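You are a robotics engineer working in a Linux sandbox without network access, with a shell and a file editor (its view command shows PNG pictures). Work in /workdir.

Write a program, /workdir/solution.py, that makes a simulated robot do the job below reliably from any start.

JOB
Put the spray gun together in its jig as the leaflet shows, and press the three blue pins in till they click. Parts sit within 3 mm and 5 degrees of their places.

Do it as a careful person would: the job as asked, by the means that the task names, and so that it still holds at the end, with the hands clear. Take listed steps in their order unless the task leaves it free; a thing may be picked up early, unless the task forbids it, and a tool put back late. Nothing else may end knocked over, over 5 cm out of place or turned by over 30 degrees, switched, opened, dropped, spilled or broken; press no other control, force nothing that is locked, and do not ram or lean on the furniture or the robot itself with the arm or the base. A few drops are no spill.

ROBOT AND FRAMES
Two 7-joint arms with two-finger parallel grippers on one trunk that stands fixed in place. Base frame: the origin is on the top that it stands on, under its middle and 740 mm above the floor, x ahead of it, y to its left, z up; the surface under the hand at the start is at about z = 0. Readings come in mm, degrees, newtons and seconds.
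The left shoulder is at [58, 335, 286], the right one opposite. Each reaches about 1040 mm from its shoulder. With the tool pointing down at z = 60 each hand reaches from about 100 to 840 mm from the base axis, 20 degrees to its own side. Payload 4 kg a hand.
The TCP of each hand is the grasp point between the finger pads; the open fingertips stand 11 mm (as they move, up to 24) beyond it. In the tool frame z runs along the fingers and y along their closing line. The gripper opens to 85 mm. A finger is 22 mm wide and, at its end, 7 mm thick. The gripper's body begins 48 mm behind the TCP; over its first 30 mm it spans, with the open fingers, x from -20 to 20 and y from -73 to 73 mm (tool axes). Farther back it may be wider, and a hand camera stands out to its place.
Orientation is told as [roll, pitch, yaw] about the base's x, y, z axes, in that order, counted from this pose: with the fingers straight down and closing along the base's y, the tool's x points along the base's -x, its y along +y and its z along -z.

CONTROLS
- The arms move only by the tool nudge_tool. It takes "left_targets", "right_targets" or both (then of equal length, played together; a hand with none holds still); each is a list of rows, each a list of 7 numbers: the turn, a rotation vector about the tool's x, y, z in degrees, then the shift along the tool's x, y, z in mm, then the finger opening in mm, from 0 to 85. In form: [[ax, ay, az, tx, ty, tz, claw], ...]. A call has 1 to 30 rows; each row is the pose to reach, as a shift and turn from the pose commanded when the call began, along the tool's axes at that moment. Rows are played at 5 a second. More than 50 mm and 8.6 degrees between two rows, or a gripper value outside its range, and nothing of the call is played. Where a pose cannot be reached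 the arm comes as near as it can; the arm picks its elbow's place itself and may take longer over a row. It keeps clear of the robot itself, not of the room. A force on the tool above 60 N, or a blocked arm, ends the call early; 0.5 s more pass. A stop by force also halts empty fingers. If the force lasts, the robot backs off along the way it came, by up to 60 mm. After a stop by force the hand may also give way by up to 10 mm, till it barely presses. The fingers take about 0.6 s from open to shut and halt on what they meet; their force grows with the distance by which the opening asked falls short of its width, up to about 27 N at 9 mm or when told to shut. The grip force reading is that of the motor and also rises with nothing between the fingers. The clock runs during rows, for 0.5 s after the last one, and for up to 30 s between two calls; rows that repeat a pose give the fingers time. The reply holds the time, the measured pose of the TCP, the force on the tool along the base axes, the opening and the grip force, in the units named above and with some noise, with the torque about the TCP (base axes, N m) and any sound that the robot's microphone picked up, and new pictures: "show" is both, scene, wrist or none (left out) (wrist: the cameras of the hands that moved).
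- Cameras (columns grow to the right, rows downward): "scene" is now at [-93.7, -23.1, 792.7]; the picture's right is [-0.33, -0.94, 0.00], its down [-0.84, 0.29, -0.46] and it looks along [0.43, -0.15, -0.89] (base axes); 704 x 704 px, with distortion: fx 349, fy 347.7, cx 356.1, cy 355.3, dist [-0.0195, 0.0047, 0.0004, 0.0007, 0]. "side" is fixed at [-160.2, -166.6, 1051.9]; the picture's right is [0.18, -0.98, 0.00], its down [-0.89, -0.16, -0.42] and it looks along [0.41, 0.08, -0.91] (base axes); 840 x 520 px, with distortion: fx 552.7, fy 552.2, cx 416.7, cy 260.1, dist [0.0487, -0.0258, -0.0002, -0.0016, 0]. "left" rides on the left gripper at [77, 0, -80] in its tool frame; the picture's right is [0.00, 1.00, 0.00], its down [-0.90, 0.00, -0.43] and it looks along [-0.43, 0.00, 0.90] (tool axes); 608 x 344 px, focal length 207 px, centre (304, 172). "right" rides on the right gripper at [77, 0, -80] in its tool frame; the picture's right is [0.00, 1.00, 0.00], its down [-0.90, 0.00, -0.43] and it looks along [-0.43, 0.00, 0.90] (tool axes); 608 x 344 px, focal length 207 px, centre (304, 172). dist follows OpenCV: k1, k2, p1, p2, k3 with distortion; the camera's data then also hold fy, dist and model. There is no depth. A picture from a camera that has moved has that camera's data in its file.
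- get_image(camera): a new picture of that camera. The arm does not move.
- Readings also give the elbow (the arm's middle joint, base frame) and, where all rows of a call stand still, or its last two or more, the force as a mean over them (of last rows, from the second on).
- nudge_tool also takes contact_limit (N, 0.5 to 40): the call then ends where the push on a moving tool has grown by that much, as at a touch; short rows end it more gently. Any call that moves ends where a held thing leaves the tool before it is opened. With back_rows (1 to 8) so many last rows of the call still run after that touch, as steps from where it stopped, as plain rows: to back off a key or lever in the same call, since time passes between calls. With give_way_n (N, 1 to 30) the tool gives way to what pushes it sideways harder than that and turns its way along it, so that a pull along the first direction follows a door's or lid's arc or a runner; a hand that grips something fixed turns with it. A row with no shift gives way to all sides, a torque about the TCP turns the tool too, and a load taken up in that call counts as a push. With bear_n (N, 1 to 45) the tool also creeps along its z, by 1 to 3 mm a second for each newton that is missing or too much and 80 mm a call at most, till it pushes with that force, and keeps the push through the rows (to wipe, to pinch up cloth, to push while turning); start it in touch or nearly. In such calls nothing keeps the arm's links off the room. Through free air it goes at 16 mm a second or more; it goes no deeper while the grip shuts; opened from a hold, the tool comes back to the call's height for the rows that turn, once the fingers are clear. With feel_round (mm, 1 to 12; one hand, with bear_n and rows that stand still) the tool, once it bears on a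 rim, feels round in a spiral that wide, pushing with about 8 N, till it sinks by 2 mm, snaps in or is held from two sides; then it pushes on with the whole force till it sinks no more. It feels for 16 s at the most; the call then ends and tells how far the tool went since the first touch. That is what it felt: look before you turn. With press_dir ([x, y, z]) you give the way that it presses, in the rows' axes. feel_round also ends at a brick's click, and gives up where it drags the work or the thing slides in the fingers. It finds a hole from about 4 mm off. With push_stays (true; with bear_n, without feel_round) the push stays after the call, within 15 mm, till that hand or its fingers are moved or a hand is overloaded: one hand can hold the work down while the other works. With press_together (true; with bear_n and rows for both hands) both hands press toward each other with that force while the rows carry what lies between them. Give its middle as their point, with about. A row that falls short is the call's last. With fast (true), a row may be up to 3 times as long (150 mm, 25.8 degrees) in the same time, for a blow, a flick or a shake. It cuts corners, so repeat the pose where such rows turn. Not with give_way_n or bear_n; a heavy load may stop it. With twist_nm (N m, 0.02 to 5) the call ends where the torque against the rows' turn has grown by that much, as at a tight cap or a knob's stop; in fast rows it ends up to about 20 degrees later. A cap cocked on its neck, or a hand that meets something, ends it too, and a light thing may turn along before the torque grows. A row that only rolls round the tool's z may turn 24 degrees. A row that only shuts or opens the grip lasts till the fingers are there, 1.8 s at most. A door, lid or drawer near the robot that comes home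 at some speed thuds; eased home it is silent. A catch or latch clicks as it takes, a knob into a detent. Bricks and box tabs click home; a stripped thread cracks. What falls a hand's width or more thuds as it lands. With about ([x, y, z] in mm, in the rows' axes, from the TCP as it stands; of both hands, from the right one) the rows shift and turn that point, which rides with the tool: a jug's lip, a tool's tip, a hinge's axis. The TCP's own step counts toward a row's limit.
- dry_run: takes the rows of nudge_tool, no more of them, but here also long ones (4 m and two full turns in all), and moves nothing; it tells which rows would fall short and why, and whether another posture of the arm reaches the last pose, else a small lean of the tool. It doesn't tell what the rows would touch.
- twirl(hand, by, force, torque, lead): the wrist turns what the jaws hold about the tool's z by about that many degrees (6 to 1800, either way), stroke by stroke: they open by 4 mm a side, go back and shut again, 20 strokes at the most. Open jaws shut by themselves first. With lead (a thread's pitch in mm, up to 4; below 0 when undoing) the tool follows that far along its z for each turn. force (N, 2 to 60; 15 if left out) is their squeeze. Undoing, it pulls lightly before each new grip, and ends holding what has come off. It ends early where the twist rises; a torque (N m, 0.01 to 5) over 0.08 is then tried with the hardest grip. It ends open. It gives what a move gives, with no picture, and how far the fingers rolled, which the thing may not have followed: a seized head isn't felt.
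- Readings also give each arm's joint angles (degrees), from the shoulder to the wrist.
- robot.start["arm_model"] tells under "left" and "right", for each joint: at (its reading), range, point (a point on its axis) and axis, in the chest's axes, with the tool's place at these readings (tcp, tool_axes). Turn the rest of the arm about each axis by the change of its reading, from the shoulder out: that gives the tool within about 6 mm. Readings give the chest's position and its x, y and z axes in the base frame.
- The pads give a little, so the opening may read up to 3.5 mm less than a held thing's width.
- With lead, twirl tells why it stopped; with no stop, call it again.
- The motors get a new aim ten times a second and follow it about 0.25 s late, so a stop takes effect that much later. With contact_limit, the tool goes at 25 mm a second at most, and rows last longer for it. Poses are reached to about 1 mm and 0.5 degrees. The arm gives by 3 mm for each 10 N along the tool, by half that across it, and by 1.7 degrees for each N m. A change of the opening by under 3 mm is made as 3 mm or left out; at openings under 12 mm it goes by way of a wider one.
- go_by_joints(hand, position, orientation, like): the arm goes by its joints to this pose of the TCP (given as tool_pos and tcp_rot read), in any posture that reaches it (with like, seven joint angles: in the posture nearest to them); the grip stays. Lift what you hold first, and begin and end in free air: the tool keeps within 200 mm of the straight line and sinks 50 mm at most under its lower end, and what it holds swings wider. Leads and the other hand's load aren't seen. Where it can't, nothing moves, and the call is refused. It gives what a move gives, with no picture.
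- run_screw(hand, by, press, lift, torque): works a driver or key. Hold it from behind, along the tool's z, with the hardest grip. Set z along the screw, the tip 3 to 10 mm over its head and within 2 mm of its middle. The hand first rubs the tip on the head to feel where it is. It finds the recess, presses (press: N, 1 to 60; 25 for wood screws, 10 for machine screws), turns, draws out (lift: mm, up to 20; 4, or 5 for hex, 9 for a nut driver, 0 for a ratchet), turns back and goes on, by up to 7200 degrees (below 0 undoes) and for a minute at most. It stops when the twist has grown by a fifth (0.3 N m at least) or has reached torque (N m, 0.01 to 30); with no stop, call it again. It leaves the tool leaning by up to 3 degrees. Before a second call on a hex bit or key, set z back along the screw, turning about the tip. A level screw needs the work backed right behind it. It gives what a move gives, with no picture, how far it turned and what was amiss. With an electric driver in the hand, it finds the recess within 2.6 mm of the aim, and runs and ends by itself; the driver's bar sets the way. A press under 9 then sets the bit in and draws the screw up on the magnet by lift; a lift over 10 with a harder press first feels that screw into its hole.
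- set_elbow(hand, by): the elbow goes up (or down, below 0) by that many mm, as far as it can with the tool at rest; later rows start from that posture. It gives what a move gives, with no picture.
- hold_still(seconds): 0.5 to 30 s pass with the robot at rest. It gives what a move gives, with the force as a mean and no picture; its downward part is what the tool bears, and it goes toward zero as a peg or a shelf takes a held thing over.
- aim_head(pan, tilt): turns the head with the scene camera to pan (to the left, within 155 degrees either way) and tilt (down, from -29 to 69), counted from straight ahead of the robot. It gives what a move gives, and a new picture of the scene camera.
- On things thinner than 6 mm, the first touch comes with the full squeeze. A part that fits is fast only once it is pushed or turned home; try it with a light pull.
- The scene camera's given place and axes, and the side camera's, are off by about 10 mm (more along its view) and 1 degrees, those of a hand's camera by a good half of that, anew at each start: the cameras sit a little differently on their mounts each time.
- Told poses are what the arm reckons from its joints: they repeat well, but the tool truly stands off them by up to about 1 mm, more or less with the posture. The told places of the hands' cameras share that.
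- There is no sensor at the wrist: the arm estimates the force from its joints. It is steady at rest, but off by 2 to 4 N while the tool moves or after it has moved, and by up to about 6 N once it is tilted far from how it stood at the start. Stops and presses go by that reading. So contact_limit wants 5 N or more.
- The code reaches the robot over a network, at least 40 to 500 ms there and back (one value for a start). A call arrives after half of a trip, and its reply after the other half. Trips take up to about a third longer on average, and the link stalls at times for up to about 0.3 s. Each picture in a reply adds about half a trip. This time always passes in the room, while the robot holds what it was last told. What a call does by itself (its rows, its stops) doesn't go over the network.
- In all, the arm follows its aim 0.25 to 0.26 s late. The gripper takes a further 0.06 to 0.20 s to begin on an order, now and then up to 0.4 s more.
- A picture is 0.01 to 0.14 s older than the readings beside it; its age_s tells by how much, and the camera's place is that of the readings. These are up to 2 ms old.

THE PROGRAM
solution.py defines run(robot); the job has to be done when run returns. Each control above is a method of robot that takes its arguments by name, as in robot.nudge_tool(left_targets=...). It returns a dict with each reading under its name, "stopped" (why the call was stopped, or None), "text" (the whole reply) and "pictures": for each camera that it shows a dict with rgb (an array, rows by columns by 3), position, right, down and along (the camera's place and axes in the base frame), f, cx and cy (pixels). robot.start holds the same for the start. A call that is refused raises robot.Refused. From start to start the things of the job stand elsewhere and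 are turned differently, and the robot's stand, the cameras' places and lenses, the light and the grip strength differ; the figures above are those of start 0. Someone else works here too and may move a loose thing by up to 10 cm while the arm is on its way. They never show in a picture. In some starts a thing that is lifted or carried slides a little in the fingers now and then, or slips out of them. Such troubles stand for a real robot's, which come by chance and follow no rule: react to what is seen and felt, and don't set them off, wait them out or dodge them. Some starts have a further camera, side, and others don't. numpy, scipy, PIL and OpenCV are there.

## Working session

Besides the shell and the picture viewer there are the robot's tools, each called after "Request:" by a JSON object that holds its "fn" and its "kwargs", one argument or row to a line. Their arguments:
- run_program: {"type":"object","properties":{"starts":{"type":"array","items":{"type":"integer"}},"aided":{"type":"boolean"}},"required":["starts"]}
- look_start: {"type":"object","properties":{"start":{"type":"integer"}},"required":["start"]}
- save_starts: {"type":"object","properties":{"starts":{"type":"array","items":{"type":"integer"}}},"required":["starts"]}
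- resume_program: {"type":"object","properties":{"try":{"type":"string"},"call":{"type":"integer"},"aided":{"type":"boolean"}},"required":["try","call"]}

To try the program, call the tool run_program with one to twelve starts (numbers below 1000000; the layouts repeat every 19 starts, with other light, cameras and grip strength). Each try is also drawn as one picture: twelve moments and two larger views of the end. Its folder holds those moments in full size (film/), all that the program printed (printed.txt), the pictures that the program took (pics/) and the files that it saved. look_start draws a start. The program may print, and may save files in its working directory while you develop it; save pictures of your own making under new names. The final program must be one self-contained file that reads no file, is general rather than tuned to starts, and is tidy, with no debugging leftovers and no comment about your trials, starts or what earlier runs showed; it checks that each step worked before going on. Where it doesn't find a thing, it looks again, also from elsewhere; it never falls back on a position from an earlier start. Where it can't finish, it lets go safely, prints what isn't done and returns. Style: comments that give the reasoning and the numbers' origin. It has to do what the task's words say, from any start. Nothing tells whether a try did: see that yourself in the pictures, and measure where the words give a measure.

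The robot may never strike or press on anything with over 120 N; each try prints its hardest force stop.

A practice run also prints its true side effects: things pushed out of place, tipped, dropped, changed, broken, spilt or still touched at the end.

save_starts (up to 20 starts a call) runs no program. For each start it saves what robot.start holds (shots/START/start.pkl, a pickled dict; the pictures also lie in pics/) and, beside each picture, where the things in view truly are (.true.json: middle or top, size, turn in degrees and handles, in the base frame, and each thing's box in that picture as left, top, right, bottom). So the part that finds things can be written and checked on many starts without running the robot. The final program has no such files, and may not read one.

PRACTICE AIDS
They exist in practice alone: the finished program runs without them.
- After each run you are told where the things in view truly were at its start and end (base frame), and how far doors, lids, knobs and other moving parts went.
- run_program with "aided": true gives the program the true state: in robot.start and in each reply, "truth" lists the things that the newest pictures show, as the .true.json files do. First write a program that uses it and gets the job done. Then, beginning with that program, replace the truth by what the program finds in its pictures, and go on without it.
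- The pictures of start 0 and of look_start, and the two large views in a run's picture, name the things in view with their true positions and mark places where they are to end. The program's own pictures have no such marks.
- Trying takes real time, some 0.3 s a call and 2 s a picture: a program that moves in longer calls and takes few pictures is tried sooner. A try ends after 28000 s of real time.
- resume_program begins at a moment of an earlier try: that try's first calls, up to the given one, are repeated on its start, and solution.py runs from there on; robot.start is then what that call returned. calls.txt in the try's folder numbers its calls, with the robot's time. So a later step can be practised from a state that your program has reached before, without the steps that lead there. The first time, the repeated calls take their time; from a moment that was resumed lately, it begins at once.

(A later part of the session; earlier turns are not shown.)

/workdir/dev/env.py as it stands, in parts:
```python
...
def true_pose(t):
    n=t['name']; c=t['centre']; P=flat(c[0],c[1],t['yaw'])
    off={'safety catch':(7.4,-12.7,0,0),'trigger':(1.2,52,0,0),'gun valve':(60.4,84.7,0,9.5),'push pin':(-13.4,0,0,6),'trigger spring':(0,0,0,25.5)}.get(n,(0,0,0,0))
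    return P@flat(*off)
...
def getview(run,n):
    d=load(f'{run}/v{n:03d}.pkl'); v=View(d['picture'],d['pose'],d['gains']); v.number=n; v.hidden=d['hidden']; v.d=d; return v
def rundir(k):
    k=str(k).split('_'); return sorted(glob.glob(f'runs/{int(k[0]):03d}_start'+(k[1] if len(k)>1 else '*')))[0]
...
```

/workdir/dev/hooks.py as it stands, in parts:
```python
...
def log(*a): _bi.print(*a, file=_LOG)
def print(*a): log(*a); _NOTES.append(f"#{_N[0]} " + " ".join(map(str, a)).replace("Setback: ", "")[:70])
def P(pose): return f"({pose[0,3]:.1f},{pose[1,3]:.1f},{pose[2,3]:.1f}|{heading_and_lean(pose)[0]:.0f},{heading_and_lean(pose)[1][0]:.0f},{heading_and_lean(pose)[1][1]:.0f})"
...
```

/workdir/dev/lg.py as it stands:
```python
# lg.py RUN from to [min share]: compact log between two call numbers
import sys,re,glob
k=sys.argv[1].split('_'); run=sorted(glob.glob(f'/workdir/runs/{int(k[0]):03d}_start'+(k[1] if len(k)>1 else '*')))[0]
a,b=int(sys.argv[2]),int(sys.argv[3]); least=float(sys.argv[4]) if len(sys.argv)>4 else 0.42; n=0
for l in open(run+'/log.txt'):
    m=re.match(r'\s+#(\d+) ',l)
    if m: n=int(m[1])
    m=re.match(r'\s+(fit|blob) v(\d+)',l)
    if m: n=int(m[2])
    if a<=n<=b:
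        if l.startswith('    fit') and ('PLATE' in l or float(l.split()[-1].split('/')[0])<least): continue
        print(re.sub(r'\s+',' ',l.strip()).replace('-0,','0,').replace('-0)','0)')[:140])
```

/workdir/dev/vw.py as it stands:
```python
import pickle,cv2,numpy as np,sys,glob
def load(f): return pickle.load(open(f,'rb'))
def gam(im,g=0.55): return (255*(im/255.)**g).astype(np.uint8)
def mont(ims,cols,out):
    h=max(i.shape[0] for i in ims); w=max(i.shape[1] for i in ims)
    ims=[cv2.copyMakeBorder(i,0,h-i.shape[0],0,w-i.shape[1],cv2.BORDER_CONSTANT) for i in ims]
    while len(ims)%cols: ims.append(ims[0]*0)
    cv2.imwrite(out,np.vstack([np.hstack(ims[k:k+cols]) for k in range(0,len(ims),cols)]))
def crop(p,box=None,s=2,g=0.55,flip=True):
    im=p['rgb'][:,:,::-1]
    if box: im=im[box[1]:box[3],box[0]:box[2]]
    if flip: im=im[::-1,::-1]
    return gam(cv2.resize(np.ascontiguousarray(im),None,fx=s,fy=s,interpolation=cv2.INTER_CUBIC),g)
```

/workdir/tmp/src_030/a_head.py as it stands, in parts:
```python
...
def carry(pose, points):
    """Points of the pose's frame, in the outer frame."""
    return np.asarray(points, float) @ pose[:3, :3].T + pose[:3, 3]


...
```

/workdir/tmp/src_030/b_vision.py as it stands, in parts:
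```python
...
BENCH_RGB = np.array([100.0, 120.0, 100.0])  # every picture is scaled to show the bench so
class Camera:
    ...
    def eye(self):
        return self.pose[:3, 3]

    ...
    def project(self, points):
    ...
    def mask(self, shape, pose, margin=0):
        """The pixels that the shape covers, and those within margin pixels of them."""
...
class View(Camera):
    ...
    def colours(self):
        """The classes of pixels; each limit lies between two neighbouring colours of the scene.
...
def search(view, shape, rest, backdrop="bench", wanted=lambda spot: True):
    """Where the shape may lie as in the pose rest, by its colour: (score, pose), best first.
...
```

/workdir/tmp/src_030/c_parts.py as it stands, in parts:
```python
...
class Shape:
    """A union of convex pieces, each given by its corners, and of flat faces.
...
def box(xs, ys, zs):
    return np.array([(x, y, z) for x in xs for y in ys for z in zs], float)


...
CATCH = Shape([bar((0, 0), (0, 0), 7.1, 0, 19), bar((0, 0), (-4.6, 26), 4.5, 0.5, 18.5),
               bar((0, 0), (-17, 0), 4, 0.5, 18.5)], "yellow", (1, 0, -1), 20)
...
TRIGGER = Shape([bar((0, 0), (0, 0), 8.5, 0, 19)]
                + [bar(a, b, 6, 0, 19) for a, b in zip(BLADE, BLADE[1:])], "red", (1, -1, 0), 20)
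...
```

Request:
{"fn": "run_program", "kwargs": {
  "starts": [72,73,74,75,76,77,78,88,107,126],
  "aided": true
}}

```text
start 72: the program ran to its end; ended at 562 s after 187 calls; force stops 0; side effects: none; picture: runs/034_start72/film.png
truly, at the start (base frame, mm): safety catch middle [181.0, 148.0, 10.0], turned -64.0 degrees; trigger middle [262.0, -39.0, 10.0], turned -87.0 degrees; gun valve middle [328.0, 14.0, 10.0], turned -89.0 degrees; gun cover middle [167.0, -515.0, 7.0], turned -20.0 degrees; trigger spring middle [376.0, 70.0, 25.0], turned -86.0 degrees; push pin middle [167.0, 4.0, 6.0], turned 149.0 degrees; push pin middle [113.0, -105.0, 6.0], turned -86.0 degrees; push pin middle [473.0, 145.0, 6.0], turned 177.0 degrees; parts block middle [354.0, 69.0, 11.0], turned -86.0 degrees; leaflet middle [569.0, -229.0, 133.0], turned -88.0 degrees; pump manifold middle [390.0, 280.0, 28.0], turned -90.0 degrees; gun shell middle [314.0, -249.0, 20.0], turned -90.0 degrees; plunger seal middle [290.0, 227.0, 5.0], turned -90.0 degrees; plunger seal middle [290.0, 291.0, 5.0], turned -90.0 degrees; brass ring middle [220.0, 227.0, 5.0], turned -90.0 degrees; brass ring middle [220.0, 291.0, 5.0], turned -90.0 degrees
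truly, at the end (base frame, mm): safety catch middle [248.0, -275.0, 19.0], turned -90.0 degrees; trigger middle [305.0, -248.0, 20.0], turned -90.0 degrees; gun valve middle [299.0, -227.0, 20.0], turned -90.0 degrees; gun cover middle [315.0, -248.0, 27.0], turned -90.0 degrees; trigger spring middle [369.0, -227.0, 20.0], turned -90.0 degrees; push pin middle [248.0, -326.0, 25.0], turned -31.0 degrees; push pin middle [373.0, -175.0, 25.0], turned 117.0 degrees; push pin middle [378.0, -311.0, 25.0], turned -54.0 degrees; ceramic plunger middle [290.0, 801.0, 20.0], turned -90.0 degrees; brass ring middle [220.0, 355.0, 5.0], turned -90.0 degrees
#36 the trigger isn't where it was. | #185 The spray gun is put together. [562s]

start 73: the program ran to its end; ended at 465 s after 184 calls; force stops 0; side effects: none; picture: runs/034_start73/film.png
truly, at the start (base frame, mm): safety catch middle [198.0, -173.0, 10.0], turned -65.0 degrees; trigger middle [324.0, -59.0, 10.0], turned -85.0 degrees; gun valve middle [363.0, -5.0, 10.0], turned -86.0 degrees; gun cover middle [353.0, -492.0, 7.0], turned -92.0 degrees; trigger spring middle [352.0, 73.0, 25.0], turned -87.0 degrees; push pin middle [370.0, 183.0, 6.0], turned 35.0 degrees; push pin middle [494.0, -136.0, 6.0], turned -160.0 degrees; push pin middle [160.0, -90.0, 6.0], turned -17.0 degrees; parts block middle [330.0, 72.0, 11.0], turned -87.0 degrees; leaflet middle [626.0, -234.0, 133.0], turned -89.0 degrees; pump manifold middle [440.0, 280.0, 28.0], turned -90.0 degrees; plunger seal middle [340.0, 227.0, 5.0], turned -90.0 degrees; brass ring middle [270.0, 227.0, 5.0], turned -90.0 degrees; gun shell middle [364.0, -249.0, 20.0], turned -90.0 degrees; plunger seal middle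 [340.0, 291.0, 5.0], turned -90.0 degrees; brass ring middle [270.0, 291.0, 5.0], turned -90.0 degrees
truly, at the end (base frame, mm): safety catch middle [298.0, -276.0, 19.0], turned -90.0 degrees; trigger middle [354.0, -248.0, 20.0], turned -90.0 degrees; gun valve middle [349.0, -227.0, 20.0], turned -90.0 degrees; gun cover middle [365.0, -248.0, 27.0], turned -90.0 degrees; trigger spring middle [420.0, -227.0, 20.0], turned -90.0 degrees; push pin middle [428.0, -311.0, 25.0], turned -105.0 degrees; push pin middle [423.0, -175.0, 25.0], turned -121.0 degrees; push pin middle [298.0, -326.0, 26.0], turned 27.0 degrees; brass ring middle [270.0, 355.0, 5.0], turned -90.0 degrees
#182 The spray gun is put together. [465s]

start 74: the program ran to its end; ended at 704 s after 247 calls; force stops 0; side effects: none; picture: runs/034_start74/film.png
truly, at the start (base frame, mm): safety catch middle [171.0, 49.0, 10.0], turned -69.0 degrees; trigger middle [203.0, -133.0, 10.0], turned -153.0 degrees; gun valve middle [377.0, 45.0, 10.0], turned -90.0 degrees; gun cover middle [279.0, -533.0, 7.0], turned 17.0 degrees; trigger spring middle [364.0, 52.0, 25.0], turned -87.0 degrees; push pin middle [538.0, 43.0, 6.0], turned 50.0 degrees; push pin middle [496.0, 229.0, 6.0], turned 101.0 degrees; push pin middle [444.0, 191.0, 6.0], turned -145.0 degrees; leaflet middle [600.0, -215.0, 133.0], turned -88.0 degrees; gun shell middle [364.0, -199.0, 20.0], turned -90.0 degrees; pump manifold middle [440.0, 330.0, 28.0], turned -90.0 degrees; parts block middle [342.0, 50.0, 11.0], turned -87.0 degrees; plunger seal middle [340.0, 277.0, 5.0], turned -90.0 degrees; brass ring middle [270.0, 277.0, 5.0], turned -90.0 degrees; plunger seal middle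 [340.0, 341.0, 5.0], turned -90.0 degrees; brass ring middle [270.0, 341.0, 5.0], turned -90.0 degrees
truly, at the end (base frame, mm): safety catch middle [298.0, -226.0, 19.0], turned -89.0 degrees; trigger middle [354.0, -198.0, 20.0], turned -90.0 degrees; gun valve middle [349.0, -177.0, 20.0], turned -90.0 degrees; gun cover middle [365.0, -198.0, 27.0], turned -90.0 degrees; trigger spring middle [420.0, -178.0, 20.0], turned -90.0 degrees; push pin middle [423.0, -124.0, 25.0], turned 138.0 degrees; push pin middle [298.0, -277.0, 25.0], turned 79.0 degrees; push pin middle [428.0, -260.0, 25.0], turned -34.0 degrees; ceramic plunger middle [340.0, 793.0, 20.0], turned -90.0 degrees; brass ring middle [270.0, 405.0, 5.0], turned -90.0 degrees; plunger seal middle [340.0, 405.0, 5.0], turned -90.0 degrees
#105 stopped (right hand): the held thing left the tool. | #247 The spray gun is put together. [704s]

start 75: the program ran to its end; ended at 564 s after 204 calls; force stops 0; side effects: none; picture: runs/034_start75/film.png
truly, at the start (base frame, mm): safety catch middle [244.0, 172.0, 10.0], turned 172.0 degrees; trigger middle [131.0, -26.0, 10.0], turned -98.0 degrees; gun valve middle [277.0, -5.0, 10.0], turned -90.0 degrees; gun cover middle [393.0, -581.0, 7.0], turned -145.0 degrees; trigger spring middle [297.0, 72.0, 25.0], turned -87.0 degrees; push pin middle [106.0, 30.0, 6.0], turned -37.0 degrees; push pin middle [120.0, -245.0, 6.0], turned -86.0 degrees; push pin middle [31.0, -190.0, 6.0], turned 125.0 degrees; leaflet middle [507.0, -200.0, 133.0], turned -88.0 degrees; gun shell middle [264.0, -249.0, 20.0], turned -90.0 degrees; parts block middle [275.0, 71.0, 11.0], turned -87.0 degrees; pump manifold middle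 [340.0, 280.0, 28.0], turned -90.0 degrees
truly, at the end (base frame, mm): safety catch middle [198.0, -275.0, 19.0], turned -90.0 degrees; trigger middle [254.0, -247.0, 20.0], turned -91.0 degrees; gun valve middle [249.0, -227.0, 20.0], turned -90.0 degrees; gun cover middle [265.0, -248.0, 27.0], turned -90.0 degrees; trigger spring middle [320.0, -228.0, 20.0], turned -90.0 degrees; push pin middle [328.0, -311.0, 25.0], turned -55.0 degrees; push pin middle [323.0, -175.0, 25.0], turned 112.0 degrees; push pin middle [198.0, -327.0, 25.0], turned 58.0 degrees; ceramic plunger middle [240.0, 801.0, 20.0], turned -90.0 degrees; brass ring middle [170.0, 355.0, 5.0], turned -90.0 degrees; plunger seal middle [240.0, 355.0, 5.0], turned -90.0 degrees; leaflet middle [529.0, 520.0, 133.0], turned -90.0 degrees
#86 the valve doesn't seem to sit right. | #204 The spray gun is put together. [564s]

start 76: the program ran to its end; ended at 655 s after 216 calls; force stops 0; side effects: none; picture: runs/034_start76/film.png
truly, at the start (base frame, mm): safety catch middle [162.0, -141.0, 10.0], turned 101.0 degrees; trigger middle [322.0, 221.0, 10.0], turned 88.0 degrees; gun valve middle [471.0, 55.0, 10.0], turned -91.0 degrees; gun cover middle [264.0, -448.0, 7.0], turned 7.0 degrees; trigger spring middle [507.0, 131.0, 25.0], turned -95.0 degrees; push pin middle [326.0, 29.0, 6.0], turned -3.0 degrees; push pin middle [101.0, 185.0, 6.0], turned 50.0 degrees; push pin middle [112.0, 46.0, 6.0], turned -118.0 degrees; parts block middle [485.0, 133.0, 11.0], turned -95.0 degrees; pump manifold middle [440.0, 330.0, 28.0], turned -90.0 degrees; plunger seal middle [340.0, 277.0, 5.0], turned -90.0 degrees; leaflet middle [609.0, -291.0, 133.0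], turned -85.0 degrees; gun shell middle [364.0, -199.0, 20.0], turned -90.0 degrees; plunger seal middle [340.0, 341.0, 5.0], turned -90.0 degrees; brass ring middle [270.0, 277.0, 5.0], turned -90.0 degrees; plunger seal middle [340.0, 405.0, 5.0], turned -90.0 degrees
truly, at the end (base frame, mm): safety catch middle [298.0, -225.0, 19.0], turned -89.0 degrees; trigger middle [354.0, -198.0, 20.0], turned -91.0 degrees; gun valve middle [349.0, -177.0, 20.0], turned -90.0 degrees; gun cover middle [365.0, -198.0, 27.0], turned -90.0 degrees; trigger spring middle [420.0, -178.0, 20.0], turned -90.0 degrees; push pin middle [423.0, -125.0, 25.0], turned 140.0 degrees; push pin middle [298.0, -276.0, 26.0], turned -16.0 degrees; push pin middle [428.0, -261.0, 25.0], turned -83.0 degrees; brass ring middle [270.0, 405.0, 5.0], turned -90.0 degrees; plunger seal middle [340.0, 405.0, 5.0], turned -90.0 degrees
#101 the cover slipped out of the fingers. | #215 The spray gun is put together. [655s]

start 77: the program ran to its end; ended at 670 s after 236 calls; force stops 0; side effects: none; picture: runs/034_start77/film.png
truly, at the start (base frame, mm): safety catch middle [218.0, 65.0, 10.0], turned -68.0 degrees; trigger middle [349.0, 30.0, 10.0], turned -89.0 degrees; gun valve middle [377.0, 45.0, 10.0], turned -90.0 degrees; gun cover middle [242.0, -554.0, 7.0], turned 96.0 degrees; trigger spring middle [407.0, 121.0, 25.0], turned -92.0 degrees; push pin middle [430.0, 193.0, 6.0], turned -41.0 degrees; push pin middle [233.0, -106.0, 6.0], turned 68.0 degrees; push pin middle [173.0, 174.0, 6.0], turned -48.0 degrees; leaflet middle [603.0, -239.0, 133.0], turned -87.0 degrees; gun shell middle [364.0, -199.0, 20.0], turned -90.0 degrees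; parts block middle [385.0, 122.0, 11.0], turned -92.0 degrees; plunger seal middle [340.0, 277.0, 5.0], turned -90.0 degrees; brass ring middle [270.0, 277.0, 5.0], turned -90.0 degrees; pump manifold middle [440.0, 330.0, 28.0], turned -90.0 degrees; plunger seal middle [340.0, 341.0, 5.0], turned -90.0 degrees; brass ring middle [270.0, 341.0, 5.0], turned -90.0 degrees
truly, at the end (base frame, mm): safety catch middle [298.0, -226.0, 19.0], turned -90.0 degrees; trigger middle [354.0, -198.0, 20.0], turned -91.0 degrees; gun valve middle [349.0, -177.0, 20.0], turned -90.0 degrees; gun cover middle [364.0, -198.0, 27.0], turned -90.0 degrees; trigger spring middle [421.0, -178.0, 20.0], turned -90.0 degrees; push pin middle [429.0, -261.0, 25.0], turned -122.0 degrees; push pin middle [423.0, -125.0, 25.0], turned 118.0 degrees; push pin middle [299.0, -277.0, 25.0], turned -86.0 degrees; ceramic plunger middle [340.0, 735.0, 20.0], turned -90.0 degrees; ceramic plunger middle [340.0, 793.0, 20.0], turned -90.0 degrees; ceramic plunger middle [340.0, 851.0, 20.0], turned -90.0 degrees; brass ring middle [270.0, 405.0, 5.0], turned -90.0 degrees; plunger seal middle [340.0, 405.0, 5.0], turned -90.0 degrees
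#23 the fingers didn't close on the safety catch. | #49 the safety catch slipped out of the fingers. | #236 The spray gun is put together. [670s]

start 78: the program ran to its end; ended at 433 s after 177 calls; force stops 0; side effects: none; picture: runs/034_start78/film.png
truly, at the start (base frame, mm): safety catch middle [184.0, 5.0, 10.0], turned -108.0 degrees; trigger middle [502.0, -62.0, 10.0], turned 2.0 degrees; gun valve middle [377.0, 95.0, 10.0], turned -90.0 degrees; gun cover middle [315.0, -458.0, 7.0], turned 113.0 degrees; trigger spring middle [373.0, 127.0, 25.0], turned -109.0 degrees; push pin middle [93.0, 79.0, 6.0], turned 55.0 degrees; push pin middle [191.0, 238.0, 6.0], turned 106.0 degrees; push pin middle [168.0, -136.0, 6.0], turned 172.0 degrees; pump manifold middle [440.0, 380.0, 28.0], turned -90.0 degrees; leaflet middle [629.0, 620.0, 133.0], turned -90.0 degrees; gun shell middle [364.0, -149.0, 20.0], turned -90.0 degrees; plunger seal middle [340.0, 391.0, 5.0], turned -90.0 degrees; leaflet middle [629.0, -150.0, 133.0], turned -90.0 degrees; plunger seal middle [340.0, 455.0, 5.0], turned -90.0 degrees; plunger seal middle [340.0, 327.0, 5.0], turned -90.0 degrees; parts block middle [352.0, 134.0, 11.0], turned -109.0 degrees
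truly, at the end (base frame, mm): safety catch middle [298.0, -176.0, 19.0], turned -90.0 degrees; trigger middle [355.0, -148.0, 20.0], turned -90.0 degrees; gun valve middle [349.0, -127.0, 20.0], turned -90.0 degrees; gun cover middle [365.0, -148.0, 27.0], turned -90.0 degrees; trigger spring middle [420.0, -128.0, 20.0], turned -90.0 degrees; push pin middle [299.0, -227.0, 25.0], turned -86.0 degrees; push pin middle [428.0, -211.0, 25.0], turned 131.0 degrees; push pin middle [423.0, -75.0, 25.0], turned -87.0 degrees; brass ring middle [270.0, 455.0, 5.0], turned -90.0 degrees; plunger seal middle [340.0, 455.0, 5.0], turned -90.0 degrees; brass ring middle [270.0, 391.0, 5.0], turned -90.0 degrees; plunger seal middle [340.0, 391.0, 5.0], turned -90.0 degrees
#177 The spray gun is put together. [433s]

start 88: the program ran to its end; ended at 719 s after 245 calls; force stops 1, the hardest at 60 N; side effects: none; picture: runs/034_start88/film.png
truly, at the start (base frame, mm): safety catch middle [622.0, 123.0, 10.0], turned -6.0 degrees; trigger middle [791.0, 228.0, 10.0], turned 121.0 degrees; gun valve middle [745.0, -77.0, 10.0], turned 180.0 degrees; gun cover middle [209.0, 59.0, 7.0], turned -157.0 degrees; trigger spring middle [796.0, -57.0, 25.0], turned 167.0 degrees; push pin middle [712.0, 146.0, 6.0], turned 131.0 degrees; push pin middle [617.0, -83.0, 7.0], turned -30.0 degrees; push pin middle [715.0, -264.0, 6.0], turned -115.0 degrees; leaflet middle [464.0, -318.0, 133.0], turned -177.0 degrees; gun shell middle [501.0, -64.0, 20.0], turned -180.0 degrees
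truly, at the end (base frame, mm): safety catch middle [474.0, 2.0, 19.0], turned -180.0 degrees; trigger middle [502.0, -54.0, 20.0], turned 180.0 degrees; gun valve middle [523.0, -49.0, 20.0], turned 180.0 degrees; gun cover middle [502.0, -64.0, 27.0], turned -180.0 degrees; trigger spring middle [522.0, -120.0, 20.0], turned -180.0 degrees; push pin middle [575.0, -123.0, 25.0], turned 151.0 degrees; push pin middle [440.0, -128.0, 26.0], turned 150.0 degrees; push pin middle [423.0, 2.0, 25.0], turned -104.0 degrees; leaflet middle [463.0, -319.0, 133.0], turned -177.0 degrees; gun shell middle [502.0, -64.0, 20.0], turned -180.0 degrees
#207 DRAG pin 3 | #243 The spray gun is put together. [719s]

start 107: the program ran to its end; ended at 979 s after 344 calls; force stops 0; side effects: none; picture: runs/034_start107/film.png
truly, at the start (base frame, mm): safety catch middle [622.0, 123.0, 10.0], turned -6.0 degrees; trigger middle [791.0, 228.0, 10.0], turned 121.0 degrees; gun valve middle [745.0, -77.0, 10.0], turned -180.0 degrees; gun cover middle [209.0, 59.0, 7.0], turned -157.0 degrees; trigger spring middle [797.0, -57.0, 25.0], turned 167.0 degrees; push pin middle [712.0, 146.0, 6.0], turned 131.0 degrees; push pin middle [617.0, -83.0, 7.0], turned -30.0 degrees; push pin middle [716.0, -264.0, 6.0], turned -115.0 degrees; leaflet middle [465.0, -318.0, 133.0], turned -177.0 degrees; gun shell middle [501.0, -64.0, 20.0], turned -180.0 degrees
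truly, at the end (base frame, mm): safety catch middle [474.0, 2.0, 19.0], turned -179.0 degrees; trigger middle [503.0, -54.0, 20.0], turned 179.0 degrees; gun valve middle [523.0, -49.0, 20.0], turned 180.0 degrees; gun cover middle [502.0, -64.0, 27.0], turned -180.0 degrees; trigger spring middle [522.0, -119.0, 20.0], turned 180.0 degrees; push pin middle [576.0, -123.0, 25.0], turned 155.0 degrees; push pin middle [423.0, 2.0, 25.0], turned -106.0 degrees; push pin middle [440.0, -128.0, 25.0], turned 170.0 degrees; leaflet middle [461.0, -319.0, 133.0], turned -177.0 degrees; gun shell middle [502.0, -64.0, 20.0], turned -180.0 degrees
#39 no hand can take the safety catch as it lies. | #62 no hand can take the safety catch as it lies. | #136 no hand can take the safety catch as it lies. | #270 DRAG pin 2 | #344 The spray gun is put together. [979s]

start 126: the program ran to its end; ended at 700 s after 247 calls; force stops 0; side effects: none; picture: runs/034_start126/film.png
truly, at the start (base frame, mm): safety catch middle [622.0, 123.0, 10.0], turned -6.0 degrees; trigger middle [791.0, 228.0, 10.0], turned 121.0 degrees; gun valve middle [745.0, -77.0, 10.0], turned 180.0 degrees; gun cover middle [209.0, 59.0, 7.0], turned -157.0 degrees; trigger spring middle [796.0, -57.0, 25.0], turned 167.0 degrees; push pin middle [712.0, 146.0, 6.0], turned 131.0 degrees; push pin middle [617.0, -83.0, 7.0], turned -30.0 degrees; push pin middle [715.0, -264.0, 6.0], turned -115.0 degrees; leaflet middle [464.0, -318.0, 133.0], turned -177.0 degrees; gun shell middle [501.0, -64.0, 20.0], turned -180.0 degrees; parts block middle [801.0, -36.0, 11.0], turned 167.0 degrees
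truly, at the end (base frame, mm): safety catch middle [474.0, 2.0, 19.0], turned -180.0 degrees; trigger middle [503.0, -54.0, 20.0], turned 179.0 degrees; gun valve middle [523.0, -49.0, 20.0], turned -180.0 degrees; gun cover middle [502.0, -64.0, 27.0], turned -180.0 degrees; trigger spring middle [521.0, -120.0, 20.0], turned -179.0 degrees; push pin middle [576.0, -123.0, 25.0], turned 155.0 degrees; push pin middle [440.0, -128.0, 25.0], turned -121.0 degrees; push pin middle [423.0, 2.0, 25.0], turned -129.0 degrees; leaflet middle [465.0, -324.0, 133.0], turned -179.0 degrees; gun shell middle [502.0, -64.0, 20.0], turned -180.0 degrees
#160 DRAG pin 2 | #207 DRAG pin 3 | #243 The spray gun is put together. [700s]
```

```bash
cd /workdir; for s in 88 107 126; do echo == $s; grep -n -B3 -A1 "TRUTH leaflet\|force on\|60 N" runs/034_start$s/log.txt | grep -v "fit v" | cut -c1-200 | head -40; done; grep -n "stopped" runs/034_start88/log.txt | cut -c1-200
```

```text
== 88
291-  #152 438s l nu (576.7,-121.3,83.0|-90,-0,0) gap 0.0 F[0, 1, 0]  
292-  #153 443s l nu (578.2,-122.1,66.6|-90,0,-0) gap 0.0 F[-3, 4, 17]  
293-      TRUTH push pin [576, -123, 29, 152, 5]
294:  #154 447s l nu (577.4,-121.9,63.1|-90,0,-0) gap 0.0 F[1, -1, 2] stopped in row 14 (left hand): the force on the tool passed its limit at 60 N (the reading snap
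295-      TRUTH push pin [576, -123, 25, 151, 0]
== 107
545-  #267 761s r nu (715.5,-253.6,76.7|202,-0,-0) gap 0.0 F[0, 0, 0]  
546-  #268 765s r nu (717.3,-254.3,35.4|202,0,0) gap 0.0 F[1, 0, 6]  
547-      TRUTH push pin [716, -264, 6, -24, 90]
548:      TRUTH leaflet [461, -319, 133, -177, 0]
549-  #269 768s r nu (727.5,-258.8,35.5|202,-0,0) gap 0.0 F[0, -1, 6]  
== 126
395-  #204 581s r nu (715.9,-253.6,76.2|202,0,0) gap 0.0 F[0, -1, 0]  
396-  #205 585s r nu (716.6,-253.5,35.8|201,0,0) gap 0.0 F[-1, 1, 7]  
397-      TRUTH push pin [716, -264, 6, -25, 90]
398:      TRUTH leaflet [465, -323, 133, -178, 0]
399-  #206 587s r nu (728.0,-259.1,35.6|202,0,0) gap 0.0 F[0, -1, 6]  
294:  #154 447s l nu (577.4,-121.9,63.1|-90,0,-0) gap 0.0 F[1, -1, 2] stopped in row 14 (left hand): the force on the tool passed its limit at 60 N (the reading snap
```

```bash
cd /workdir && python3 dev/lg.py 34_107 20 140 2 | grep -v "^#.* go \|blob\|sits" | head -90
```

```text
options (979.5,46.5,0.0|[ 0. 0. 108.]) 120 rD0:inf rD1:inf rD2:inf lD0:inf rub 61.2
options (509.6,-76.8,0.0|[0. 0. 0.]) 120 rD0:1.3 rD1:2.7 rD2:2.7 lD0:6.9 rub 0.5
options (436.9,-111.7,0.0|[0. 0. 0.]) 120 rD0:1.0 rD1:2.2 rD2:2.4 lD0:6.6 rub 0.9
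options (627.0,-111.7,0.0|[0. 0. 0.]) 120 rD0:2.1 rD2:3.5 rD1:3.5 lD1:9.6 rub 44.9
options (436.9,88.3,0.0|[0. 0. 0.]) 120 rD0:1.7 rD2:2.9 rD1:3.3 lD0:6.0 rub 0.0
options (627.0,-311.7,0.0|[0. 0. 0.]) 120 rD0:inf rD1:inf rD2:inf lD0:inf rub 875.3
options (697.2,-158.3,7.1|[89.7 -8.4 8.1]) 0 rD0:inf rD1:inf rD2:inf lD0:inf rub 150.4
Setback: no hand can take the safety catch as it lies.
===== safety catch at call 39
options (697.2,-158.3,7.1|[89.7 -8.4 8.1]) 120 rF107:30.7 rF104:31.0 rF108:31.6 rF106:31.7 rub 71.8
options (616.3,104.2,0.0|[ 0. 0. -6.]) 120 rD2:5.0 lD0:6.9 lD2:8.3 lD1:8.3 rub 131.2
options (509.6,-76.8,0.0|[0. 0. 0.]) 120 rD0:1.3 rD1:2.7 rD2:2.7 lD0:6.9 rub 0.5
options (436.9,-111.7,0.0|[0. 0. 0.]) 120 rD0:1.0 rD1:2.2 rD2:2.4 lD0:6.6 rub 0.9
options (627.0,-111.7,0.0|[0. 0. 0.]) 120 rD0:2.1 rD2:3.5 rD1:3.5 lD1:9.6 rub 52.5
options (436.9,88.3,0.0|[0. 0. 0.]) 120 rD0:1.7 rD2:2.9 rD1:3.3 lD0:6.0 rub 0.0
options (627.0,-311.7,0.0|[0. 0. 0.]) 120 rD0:inf rD1:inf rD2:inf lD0:inf rub 873.7
options (697.1,-158.0,7.1|[89.6 -8.9 7.6]) 0 rD0:inf rD1:inf rD2:inf lD0:inf rub 150.2
Setback: no hand can take the safety catch as it lies.
===== safety catch at call 62
options (697.1,-158.0,7.1|[89.6 -8.9 7.6]) 120 rF107:30.7 rF104:31.0 rF108:31.6 rF106:31.7 rub 69.6
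options (616.4,104.5,0.0|[ 0. 0. -4.5]) 120 rD2:5.0 lD0:6.9 lD2:8.3 lD1:8.3 rub 162.8
options (981.1,45.6,0.0|[ 0. 0. 103.5]) 120 lF102:32.2 rD0:inf rD1:inf rD2:inf rub 19.9
options (509.4,-75.8,0.0|[0. 0. 0.]) 120 lD0:1.9 lD1:3.1 lD2:3.5 rD0:4.3 rub 0.5
options (436.9,-111.7,0.0|[0. 0. 0.]) 120 lD0:1.6 lD1:2.9 lD2:3.2 rD0:4.0 rub 0.9
options (627.0,-111.7,0.0|[0. 0. 0.]) 120 lD1:4.5 rD0:5.1 lD0:5.8 rD2:6.5 rub 45.6
options (436.9,88.3,0.0|[0. 0. 0.]) 120 lD0:1.0 lD2:2.2 lD1:2.5 rD0:4.7 rub 0.0
options (627.0,-311.7,0.0|[0. 0. 0.]) 120 rD0:inf rD1:inf rD2:inf lD0:inf rub 873.7
options (436.9,-311.7,0.0|[0. 0. 0.]) 120 rD0:inf rD1:inf rD2:inf lD0:inf rub 964.8
options (246.9,-311.7,0.0|[0. 0. 0.]) 120 lF12:51.2 rF12:59.1 rD0:inf rD1:inf rub 37.8
options (246.9,-111.7,0.0|[0. 0. 0.]) 120 lD0:1.1 lD2:2.4 lD1:2.5 rD0:4.7 rub 0.5
options (246.9,88.3,0.0|[0. 0. 0.]) 120 lD2:1.9 lD0:2.6 rD0:4.1 rD2:5.4 rub 68.4
options (817.0,88.3,0.0|[0. 0. 0.]) 120 lF24:21.0 lF16:21.7 lF22:21.7 lF23:23.6 rub 0.6
options (817.0,-111.7,0.0|[0. 0. 0.]) 120 rF16:24.4 rF22:24.5 rF14:25.1 rF20:26.3 rub 44.2
options (817.0,-311.7,0.0|[0. 0. 0.]) 120 rF14:20.1 rF20:23.5 rD0:inf rD1:inf rub 28.2
options (823.2,-168.5,7.1|[-10.2 89.7 -14.4]) 0 rD0:inf rD1:inf rD2:inf lD0:inf rub 53.5
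Setback: no hand can take the safety catch as it lies.
===== safety catch at call 136
options (823.2,-168.5,7.1|[-10.2 89.7 -14.4]) 120 rD0:inf rD1:inf rD2:inf lD0:inf rub 53.5
options (628.3,110.5,0.0|[ 0. 0. -10.5]) 120 lD0:5.0 rD2:5.7 lD2:6.4 lD1:6.5 rub 206.3
```

```bash
cd /workdir && python3 dev/lg.py 34_107 10 24 0.2 | head -40; grep -n "TRUTH safety" runs/034_start107/log.txt | head -5; python3 dev/lg.py 34_107 136 146 0.2 | head -30
```

```text
#10 37s r go (402.9,-29.7,84.7|90,0,25) q[58,48,13,83,7,69,-142]
#12 53s r go (527.4,-64.3,95.6|0,0,25) q[19,61,-13,52,0,90,152]
#15 63s r go (594.1,70.6,77.0|257,0,25) q[28,51,-1,77,-29,39,70]
#16 64s r go (605.7,92.6,72.9|240,0,25) q[40,51,13,78,-40,35,57]
#18 70s r go (390.0,-330.3,340.1|270,0,0) q[77,14,96,99,-14,82,111]
options (679.6,-164.7,0.0|[ 0. 0. -66.]) 120 rD0:4.1 rD2:7.7 rF8:15.9 rF9:16.8 rub 253.3
#21 78s r go (652.9,-153.7,72.8|180,0,25) q[38,46,27,96,-31,20,5]
options (979.5,46.5,0.0|[ 0. 0. 108.]) 120 rD0:inf rD1:inf rD2:inf lD0:inf rub 61.2
275:      TRUTH safety catch [621, 123, 58, -6, 0]
277:      TRUTH safety catch [474, 4, 58, 179, 0]
282:      TRUTH safety catch [474, 3, 20, 179, 0]
286:      TRUTH safety catch [474, 3, 19, 179, 2]
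598:      TRUTH safety catch [474, 2, 19, -179, 2]
fit v136 CATCH [-1.3 3.1 0. -0. 0. 7.8] 0.46/81
fit v136 CATCH [-1.3 1.6 0. -0. 0. 6.4] 0.46/80
fit v136 CATCH [-2.3 5. 0. -0. -0. 12.2] 0.32/79
fit v136 CATCH [-1.1 5.1 0. -0. -0. 8.1] 0.35/69
fit v136 CATCH [ 0.2 3.7 0. 0. -0. 9.1] 0.24/88
fit v136 CATCH [ 0. 3.1 0. 0. -0. 5.4] 0.24/88
options (823.2,-168.5,7.1|[-10.2 89.7 -14.4]) 0 rD0:inf rD1:inf rD2:inf lD0:inf rub 53.5
Setback: no hand can take the safety catch as it lies.
===== safety catch at call 136
options (823.2,-168.5,7.1|[-10.2 89.7 -14.4]) 120 rD0:inf rD1:inf rD2:inf lD0:inf rub 53.5
#137 378s r go (798.8,-155.5,74.4|180,0,25) q[16,58,0,60,11,38,-23]
fit v138 CATCH [ 1.1 0.8 -0. -0. 0. -6. ] 0.30/61
fit v138 CATCH [-0.2 -0.3 -0. -0. 0. -6.6] 0.32/68
fit v138 CATCH [-7.3 -1.5 -0. 0. 0. 5.1] 0.25/68
fit v138 CATCH [-0.1 1.3 -0. -0. -0. -2.9] 0.26/62
options (628.3,110.5,0.0|[ 0. 0. -10.5]) 120 lD0:5.0 rD2:5.7 lD2:6.4 lD1:6.5 rub 206.3
#139 392s r go (431.3,-258.7,312.9|261,0,2) q[64,18,74,97,-20,79,93]
#140 394s r go (389.6,-329.7,339.7|270,0,0) q[78,14,96,99,-14,82,110]
#141 399s l go (526.0,220.7,278.1|160,0,0) q[44,30,51,82,-23,79,28]
#142 403s l go (593.0,141.1,73.0|150,0,25) q[26,39,14,108,-58,17,66]
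fit v143 CATCH [ 0.6 0.4 0. -0. 0. 2. ] 0.98/59
fit v143 CATCH [-0.4 -0.6 0. -0. -0. -0.4] 0.20/70
fit v143 CATCH [-1.7 1.9 -0. 0. 0. -2. ] 0.27/83
fit v143 CATCH [-2.6 -3.9 -0. -0. -0. 10.9] 0.22/65
fit v143 CATCH [-0.9 -0.1 -0. -0. -0. -0.7] 0.29/79
fit v143 CATCH [ 0.2 0.5 -0. 0. -0. -2.6] 0.25/69
fit v143 CATCH [ 0.3 -1.9 -0. -0. 0. -5.1] 0.27/60
fit v143 CATCH [-0.2 -0. -0. -0. 0. -5.6] 0.31/77
fit v143 CATCH [ 1.5 0.7 0. -0. 0. -6.8] 0.53/59
options (627.1,111.8,0.0|[-0. 0. -5.5]) 0 lD0:2.0 lD2:3.4 lD1:3.4 rD2:9.1 rub 0.0
```

```bash
cd /workdir && python3 dev/show.py 34_107 17:1.5 143:1.5; cat > tmp/q.py <<'E'
exec(open('dev/env.py').read())
run=rundir('34_107')
for n in (17,143):
    v=getview(run,n); p=v.project(np.array([[622,123,19.]]))[0].astype(int)
    print(n,p,v.rgb[p[1],p[0]], v.colours['yellow'][p[1]-15:p[1]+15,p[0]-15:p[0]+15].sum(), v.hidden[p[1],p[0]], v.d['gains'])
    print([(round(s,2),q[:2,3].round()) for s,q in search(v,CATCH,np.eye(4))])
E
python3 tmp/q.py; sed -n 60,118p src/b_vision.py
```

```text
17 [294 164] [85.63 84.84 36.54] 54.0 0 [0.75 0.77 0.73]
[(0.22, array([627., 111.])), (0.16, array([706., -43.]))]
143 [301 161] [193.64 178.46 100.46] 377.0 0 [0.76 0.74 0.7 ]
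[(0.68, array([627., 111.])), (0.4, array([659.,  12.]))]
def told_pose(picture):
    axes = np.array([picture["right"], picture["down"], picture["along"]], float).T
    return frame(picture["position"], Rotation.from_matrix(axes).as_rotvec(degrees=True))


class View(Camera):
    """A picture, with the pose of its camera; gains takes out the colour cast."""

    def __init__(self, picture, pose, gains=1.0):
        self.rgb = np.float32(picture["rgb"][..., :3] * gains)
        # The told centre counts from the picture's corner, OpenCV's from a pixel's middle.
        super().__init__(pose, np.array([picture["f"], picture.get("fy") or picture["f"]]),
                         np.array([picture["cx"], picture["cy"]]) - 0.5,
                         np.array(self.rgb.shape[1::-1]), picture.get("dist"))
        self.hidden = np.zeros(self.rgb.shape[:2], np.uint8)  # where the robot is in the way

    def colours(self):
        """The classes of pixels; each limit lies between two neighbouring colours of the scene.

        Logs of the ratios of red and blue to green don't change in a shadow; 0 is the bench.
        """
        rgb = cv2.GaussianBlur(self.rgb, (0, 0), 0.6)
        log = np.log(rgb + 6) - np.log(BENCH_RGB + 6)
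        red, blue, light = log[..., 0] - log[..., 1], log[..., 2] - log[..., 1], rgb.mean(2)
        green = red + 0.3 * blue < 0.07  # daylight trades a little red for blue
        brass = (red < 0.5) & (blue < -0.35)
        # A spring's turns are thin, bright and grey, and 7 px apart at the most.
        thin = morph(log[..., 2], cv2.MORPH_TOPHAT, 7) > 0.22
        turns = thin & (abs(red - blue) < 0.4) & (light > 60)
        return {name: np.float32(pixels) for name, pixels in {
            "bench": green & (abs(blue - red) < 0.28) & (red > -0.15) & (light > 20),
            "red": (red > 0.55) & (blue > -0.2),
            "blue": blue - red > 0.35,
            "yellow": brass,
            "metal": np.maximum(brass, 0.7 * ~green),  # brass, with steel as a weaker sign
            "wood": (red > 0.24) & (red < 0.5) & (blue > -0.38) & (blue < -0.05),
            "dark": ~green & (light < 100) & (abs(red - blue) < 0.22),
            "white": ~green & (light > 110) & (abs(red - blue) < 0.25),
            "coil": morph(morph(turns, cv2.MORPH_CLOSE, 9), cv2.MORPH_OPEN, 5),
        }.items()}

    def seen(self, points):
        """The pixels of these points, and which of them are in open view."""
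        pixels = self.project(points)
        free = sample(self.hidden, pixels, cv2.INTER_NEAREST) == 0
        return pixels, free & self.inside(pixels) & (self.depth(points) > 0)


def colour_gains(picture):
    """The factors that turn this camera's green of the bench into BENCH_RGB."""
    view = View(picture, told_pose(picture))
    ahead = box(np.arange(100, 600, 8), np.arange(-300, 300, 8), (0,))
    pixels, seen = view.seen(ahead)
    rgb = sample(cv2.blur(view.rgb, (5, 5)), pixels[seen]) + 3
    green = np.log(rgb[:, 1]) - np.log(rgb[:, ::2]).mean(1)
    # The bench is about 18 % greener than grey; at least the greenest fifth is taken for it.
    return BENCH_RGB / (np.median(rgb[green >= min(0.12, np.quantile(green, 0.8))], 0) - 3)
```

View /workdir/tmp/a.png

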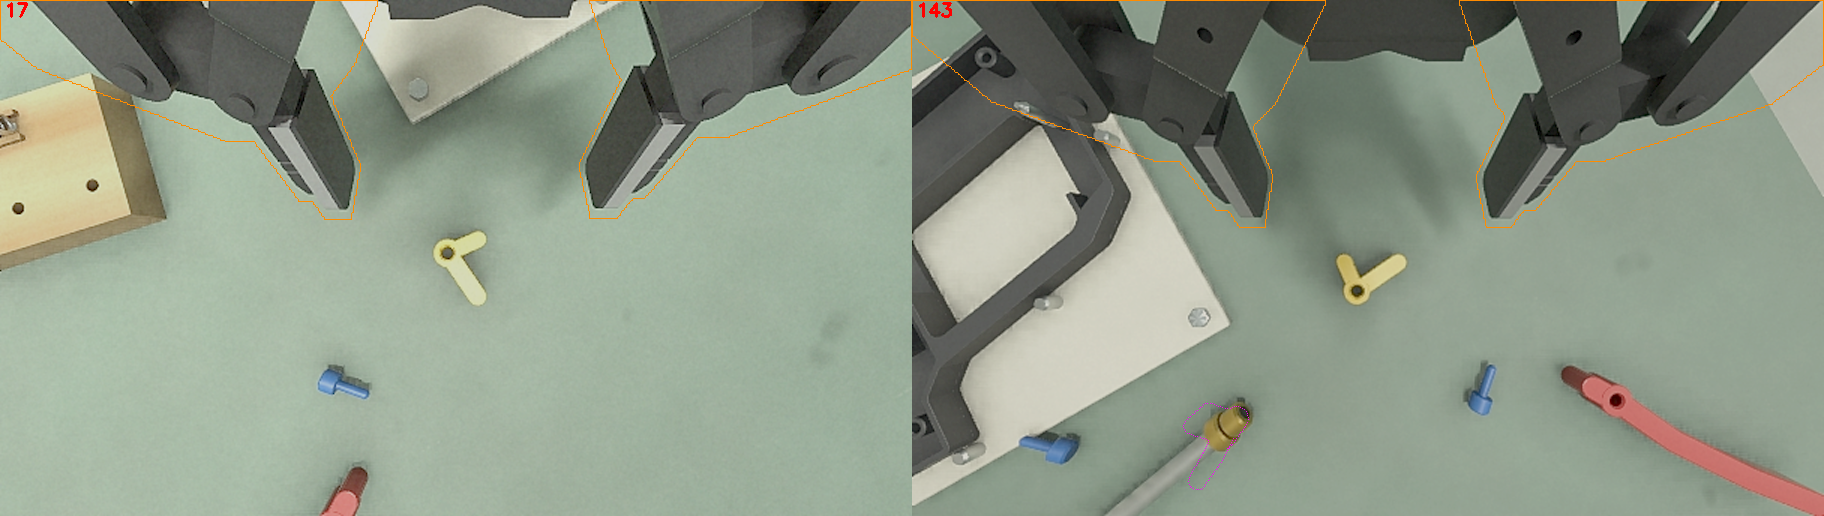

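```bash
cd /workdir && cat > tmp/q.py <<'E'
exec(open('dev/env.py').read())
def stats(v,mask):
    rgb=cv2.GaussianBlur(v.rgb,(0,0),0.6); log=np.log(rgb+6)-np.log(BENCH_RGB+6)
    red,blue=log[...,0]-log[...,1],log[...,2]-log[...,1]; raw=v.d['picture']['rgb'][...,:3]
    m=mask>0
    return f"raw{np.median(raw[m],0).astype(int)} red{np.quantile(red[m],[.1,.5,.9])} blue{np.quantile(blue[m],[.1,.5,.9])} y{v.colours['yellow'][m].mean():.2f}"
TOPC=Shape([p[p[:,2]>10]  for p in CATCH.pieces[1:]])
rows=[]
for run in sorted(glob.glob('runs/02[2-9]_start*')+glob.glob('runs/03[04]_start*')):
    try: fits=load(run+'/fits.pkl')
    except Exception: continue
    seen=set()
    for f in sorted(glob.glob(run+'/v*.pkl'))[:22]:
        d=load(f)
        if d.get('tool') is None or d.get('mount') is None or not d.get('truth'): continue
        T=[t for t in d['truth'] if t['name']=='safety catch' and abs(t['centre'][2]-10)<1.5 and not t.get('tilt')]
        if not T: continue
        v=getview(run,int(f[-7:-4])); P=true_pose(T[0])
        if np.linalg.norm(v.eye-P[:3,3])>200: continue
        m=cv2.erode(v.mask(TOPC,P),np.ones((3,3)))*(1-v.hidden)
        if m.sum()<60: continue
        rows.append((v.colours['yellow'][m>0].mean(),run[5:],v.number,stats(v,m)))
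rows.sort(); print(len(rows))
for r in rows[:14]: print(*r[1:])
v=getview(rundir('34_107'),17)
for name,(x,y) in dict(wood=(60,130),plate=(290,30),bench=(420,200),woodside=(95,110)).items():
    m=np.zeros(v.hidden.shape); m[343-y-6:343-y+6,607-x-8:607-x+8]=1; print(name,stats(v,m))
E
python3 tmp/q.py
```

```text
0
wood raw[255 231 164] red[0.19 0.24 0.27] blue[-0.24 -0.21 -0.18] y0.02
plate raw[166 162 140] red[0.16 0.17 0.18] blue[-0.02 -0.01 -0.  ] y0.00
bench raw[161 189 164] red[-0.01 -0.    0.  ] blue[-0.02 -0.01 -0.  ] y0.00
woodside raw[104  90  58] red[0.05 0.27 0.29] blue[-0.3  -0.27 -0.03] y0.00
```

```bash
cd /workdir && cat > tmp/q.py <<'E'
exec(open('dev/env.py').read())
def stats(v,mask):
    rgb=cv2.GaussianBlur(v.rgb,(0,0),0.6); log=np.log(rgb+6)-np.log(BENCH_RGB+6)
    red,blue=log[...,0]-log[...,1],log[...,2]-log[...,1]; raw=v.d['picture']['rgb'][...,:3]
    m=mask>0
    return f"raw{np.median(raw[m],0).astype(int)} red{np.quantile(red[m],[.1,.5,.9])} blue{np.quantile(blue[m],[.1,.5,.9])} y{v.colours['yellow'][m].mean():.2f} w{v.colours['wood'][m].mean():.2f} r{v.colours['red'][m].mean():.2f} b{v.colours['blue'][m].mean():.2f}"
TOPC=Shape([p[p[:,2]>10]  for p in CATCH.pieces[1:]])
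TOPT=Shape([p[p[:,2]>10]  for p in TRIGGER.pieces[1:]])
TOPB=Shape([box((-50,50),(-34,34),(20,))])
out={k:[] for k in ('safety catch','trigger','parts block')}
for run in sorted(glob.glob('runs/02[2-9]_start*')+glob.glob('runs/03[04]_start*')):
    s=int(run.split('start')[-1])
    fs=sorted(glob.glob(run+'/v*.pkl'))[:34]
    truth={}
    for f in fs:
        d=load(f)
        for t in d.get('truth') or []: truth[t['name']]=t
        if d.get('tool') is None or d.get('mount') is None or d.get('load') is not None: continue
        v=None
        for name,sh,col,z in (('safety catch',TOPC,'yellow',10),('trigger',TOPT,'red',10),('parts block',TOPB,'wood',11)):
            t=truth.get(name)
            if not t or abs(t['centre'][2]-z)>1.5 or t.get('tilt',0)>3: continue
            P=true_pose(t)
            if np.linalg.norm(d['pose'][:3,3]-carry(P,sh.middle))>240: continue
            v=v or getview(run,int(f[-7:-4]))
            m=cv2.erode(v.mask(sh,P),np.ones((3,3)))*(1-v.hidden)
            if m.sum()<60: continue
            out[name].append((v.colours[col][m>0].mean(),run[5:],v.number,stats(v,m)))
for k,rows in out.items():
    rows.sort(); print(k,len(rows))
    for r in rows[:10]: print(*r[1:])
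v=getview(rundir('34_107'),17)
print(stats(v,cv2.erode(v.mask(TOPC,true_pose(dict(name='safety catch',centre=[622,123,10],yaw=-6))),np.ones((3,3)))))
E
python3 tmp/q.py
```

```text
safety catch 128
029_start63 16 raw[141 170 161] red[-0.    0.01  0.04] blue[0.   0.01 0.02] y0.00 w0.00 r0.00 b0.00
034_start107 45 raw[255 255 185] red[0.14 0.15 0.25] blue[-0.51 -0.19 -0.12] y0.15 w0.01 r0.00 b0.00
034_start107 67 raw[245 236 162] red[0.17 0.18 0.26] blue[-0.55 -0.25 -0.18] y0.22 w0.01 r0.00 b0.00
034_start107 17 raw[255 254 179] red[0.14 0.15 0.23] blue[-0.53 -0.19 -0.11] y0.22 w0.00 r0.00 b0.00
027_start44 18 raw[255 255 169] red[0.1  0.1  0.21] blue[-0.45 -0.18 -0.1 ] y0.27 w0.01 r0.00 b0.00
034_start78 18 raw[248 237 144] red[0.13 0.15 0.24] blue[-0.51 -0.28 -0.21] y0.32 w0.02 r0.00 b0.00
030_start68 44 raw[255 254 129] red[0.15 0.15 0.26] blue[-0.64 -0.39 -0.29] y0.66 w0.02 r0.00 b0.00
034_start88 16 raw[253 219 111] red[0.22 0.26 0.33] blue[-0.73 -0.46 -0.35] y0.89 w0.18 r0.00 b0.00
022_start33 33 raw[204 172  71] red[0.23 0.26 0.36] blue[-0.8  -0.56 -0.37] y0.89 w0.01 r0.00 b0.00
034_start88 18 raw[199 162  57] red[0.33 0.36 0.43] blue[-0.97 -0.87 -0.6 ] y0.90 w0.00 r0.00 b0.00
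trigger 156
029_start65 17 raw[154  56  49] red[0.15 1.23 1.38] blue[0.02 0.06 0.13] y0.00 w0.00 r0.66 b0.00
028_start50 60 raw[255 161 163] red[0.53 0.65 0.88] blue[0.09 0.11 0.12] y0.00 w0.00 r0.82 b0.00
022_start30 32 raw[129  59  55] red[0.48 1.07 1.41] blue[-0.01  0.09  0.12] y0.00 w0.00 r0.89 b0.00
028_start46 18 raw[182  57  49] red[0.59 1.27 1.37] blue[0.01 0.04 0.09] y0.00 w0.00 r0.91 b0.00
028_start49 29 raw[221 108  97] red[0.57 0.72 1.2 ] blue[0.05 0.11 0.13] y0.00 w0.00 r0.91 b0.00
028_start53 33 raw[196 109 107] red[0.59 0.72 1.11] blue[0.07 0.13 0.14] y0.00 w0.00 r0.92 b0.00
022_start34 34 raw[213 104 100] red[0.62 0.77 1.13] blue[0.05 0.12 0.14] y0.00 w0.00 r0.92 b0.00
034_start126 49 raw[125  58  61] red[0.72 1.03 1.21] blue[0.05 0.1  0.11] y0.00 w0.00 r0.93 b0.00
022_start30 29 raw[208  98  92] red[0.62 0.78 1.18] blue[0.05 0.12 0.13] y0.00 w0.00 r0.94 b0.00
028_start49 32 raw[149  68  61] red[0.76 1.11 1.4 ] blue[-0.01  0.09  0.12] y0.00 w0.00 r0.94 b0.00
parts block 210
034_start74 17 raw[55 46 35] red[0.16 0.25 0.38] blue[-0.18 -0.02  0.07] y0.00 w0.49 r0.00 b0.00
029_start62 34 raw[67 51 30] red[0.11 0.36 0.4 ] blue[-0.32 -0.23  0.05] y0.02 w0.61 r0.00 b0.00
022_start29 19 raw[93 74 47] red[0.13 0.36 0.39] blue[-0.29 -0.2   0.05] y0.01 w0.77 r0.00 b0.00
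034_start75 31 raw[99 78 46] red[0.15 0.37 0.4 ] blue[-0.32 -0.25  0.04] y0.02 w0.78 r0.00 b0.00
029_start56 36 raw[126 105  73] red[0.17 0.38 0.42] blue[-0.28 -0.24 -0.01] y0.01 w0.85 r0.00 b0.00
030_start70 102 raw[171 146 107] red[0.23 0.35 0.38] blue[-0.21 -0.17  0.02] y0.00 w0.87 r0.00 b0.00
028_start48 19 raw[147 116  77] red[0.26 0.36 0.4 ] blue[-0.24 -0.21 -0.02] y0.00 w0.89 r0.00 b0.00
029_start58 18 raw[156 129  89] red[0.32 0.36 0.41] blue[-0.23 -0.2  -0.1 ] y0.00 w0.91 r0.00 b0.00
022_start30 32 raw[170 138  93] red[0.34 0.36 0.39] blue[-0.25 -0.21 -0.15] y0.00 w0.92 r0.00 b0.00
030_start71 38 raw[181 147 110] red[0.31 0.33 0.37] blue[-0.18 -0.13 -0.09] y0.00 w0.92 r0.00 b0.00
raw[255 254 179] red[0.14 0.15 0.23] blue[-0.53 -0.19 -0.11] y0.22 w0.00 r0.00 b0.00
```

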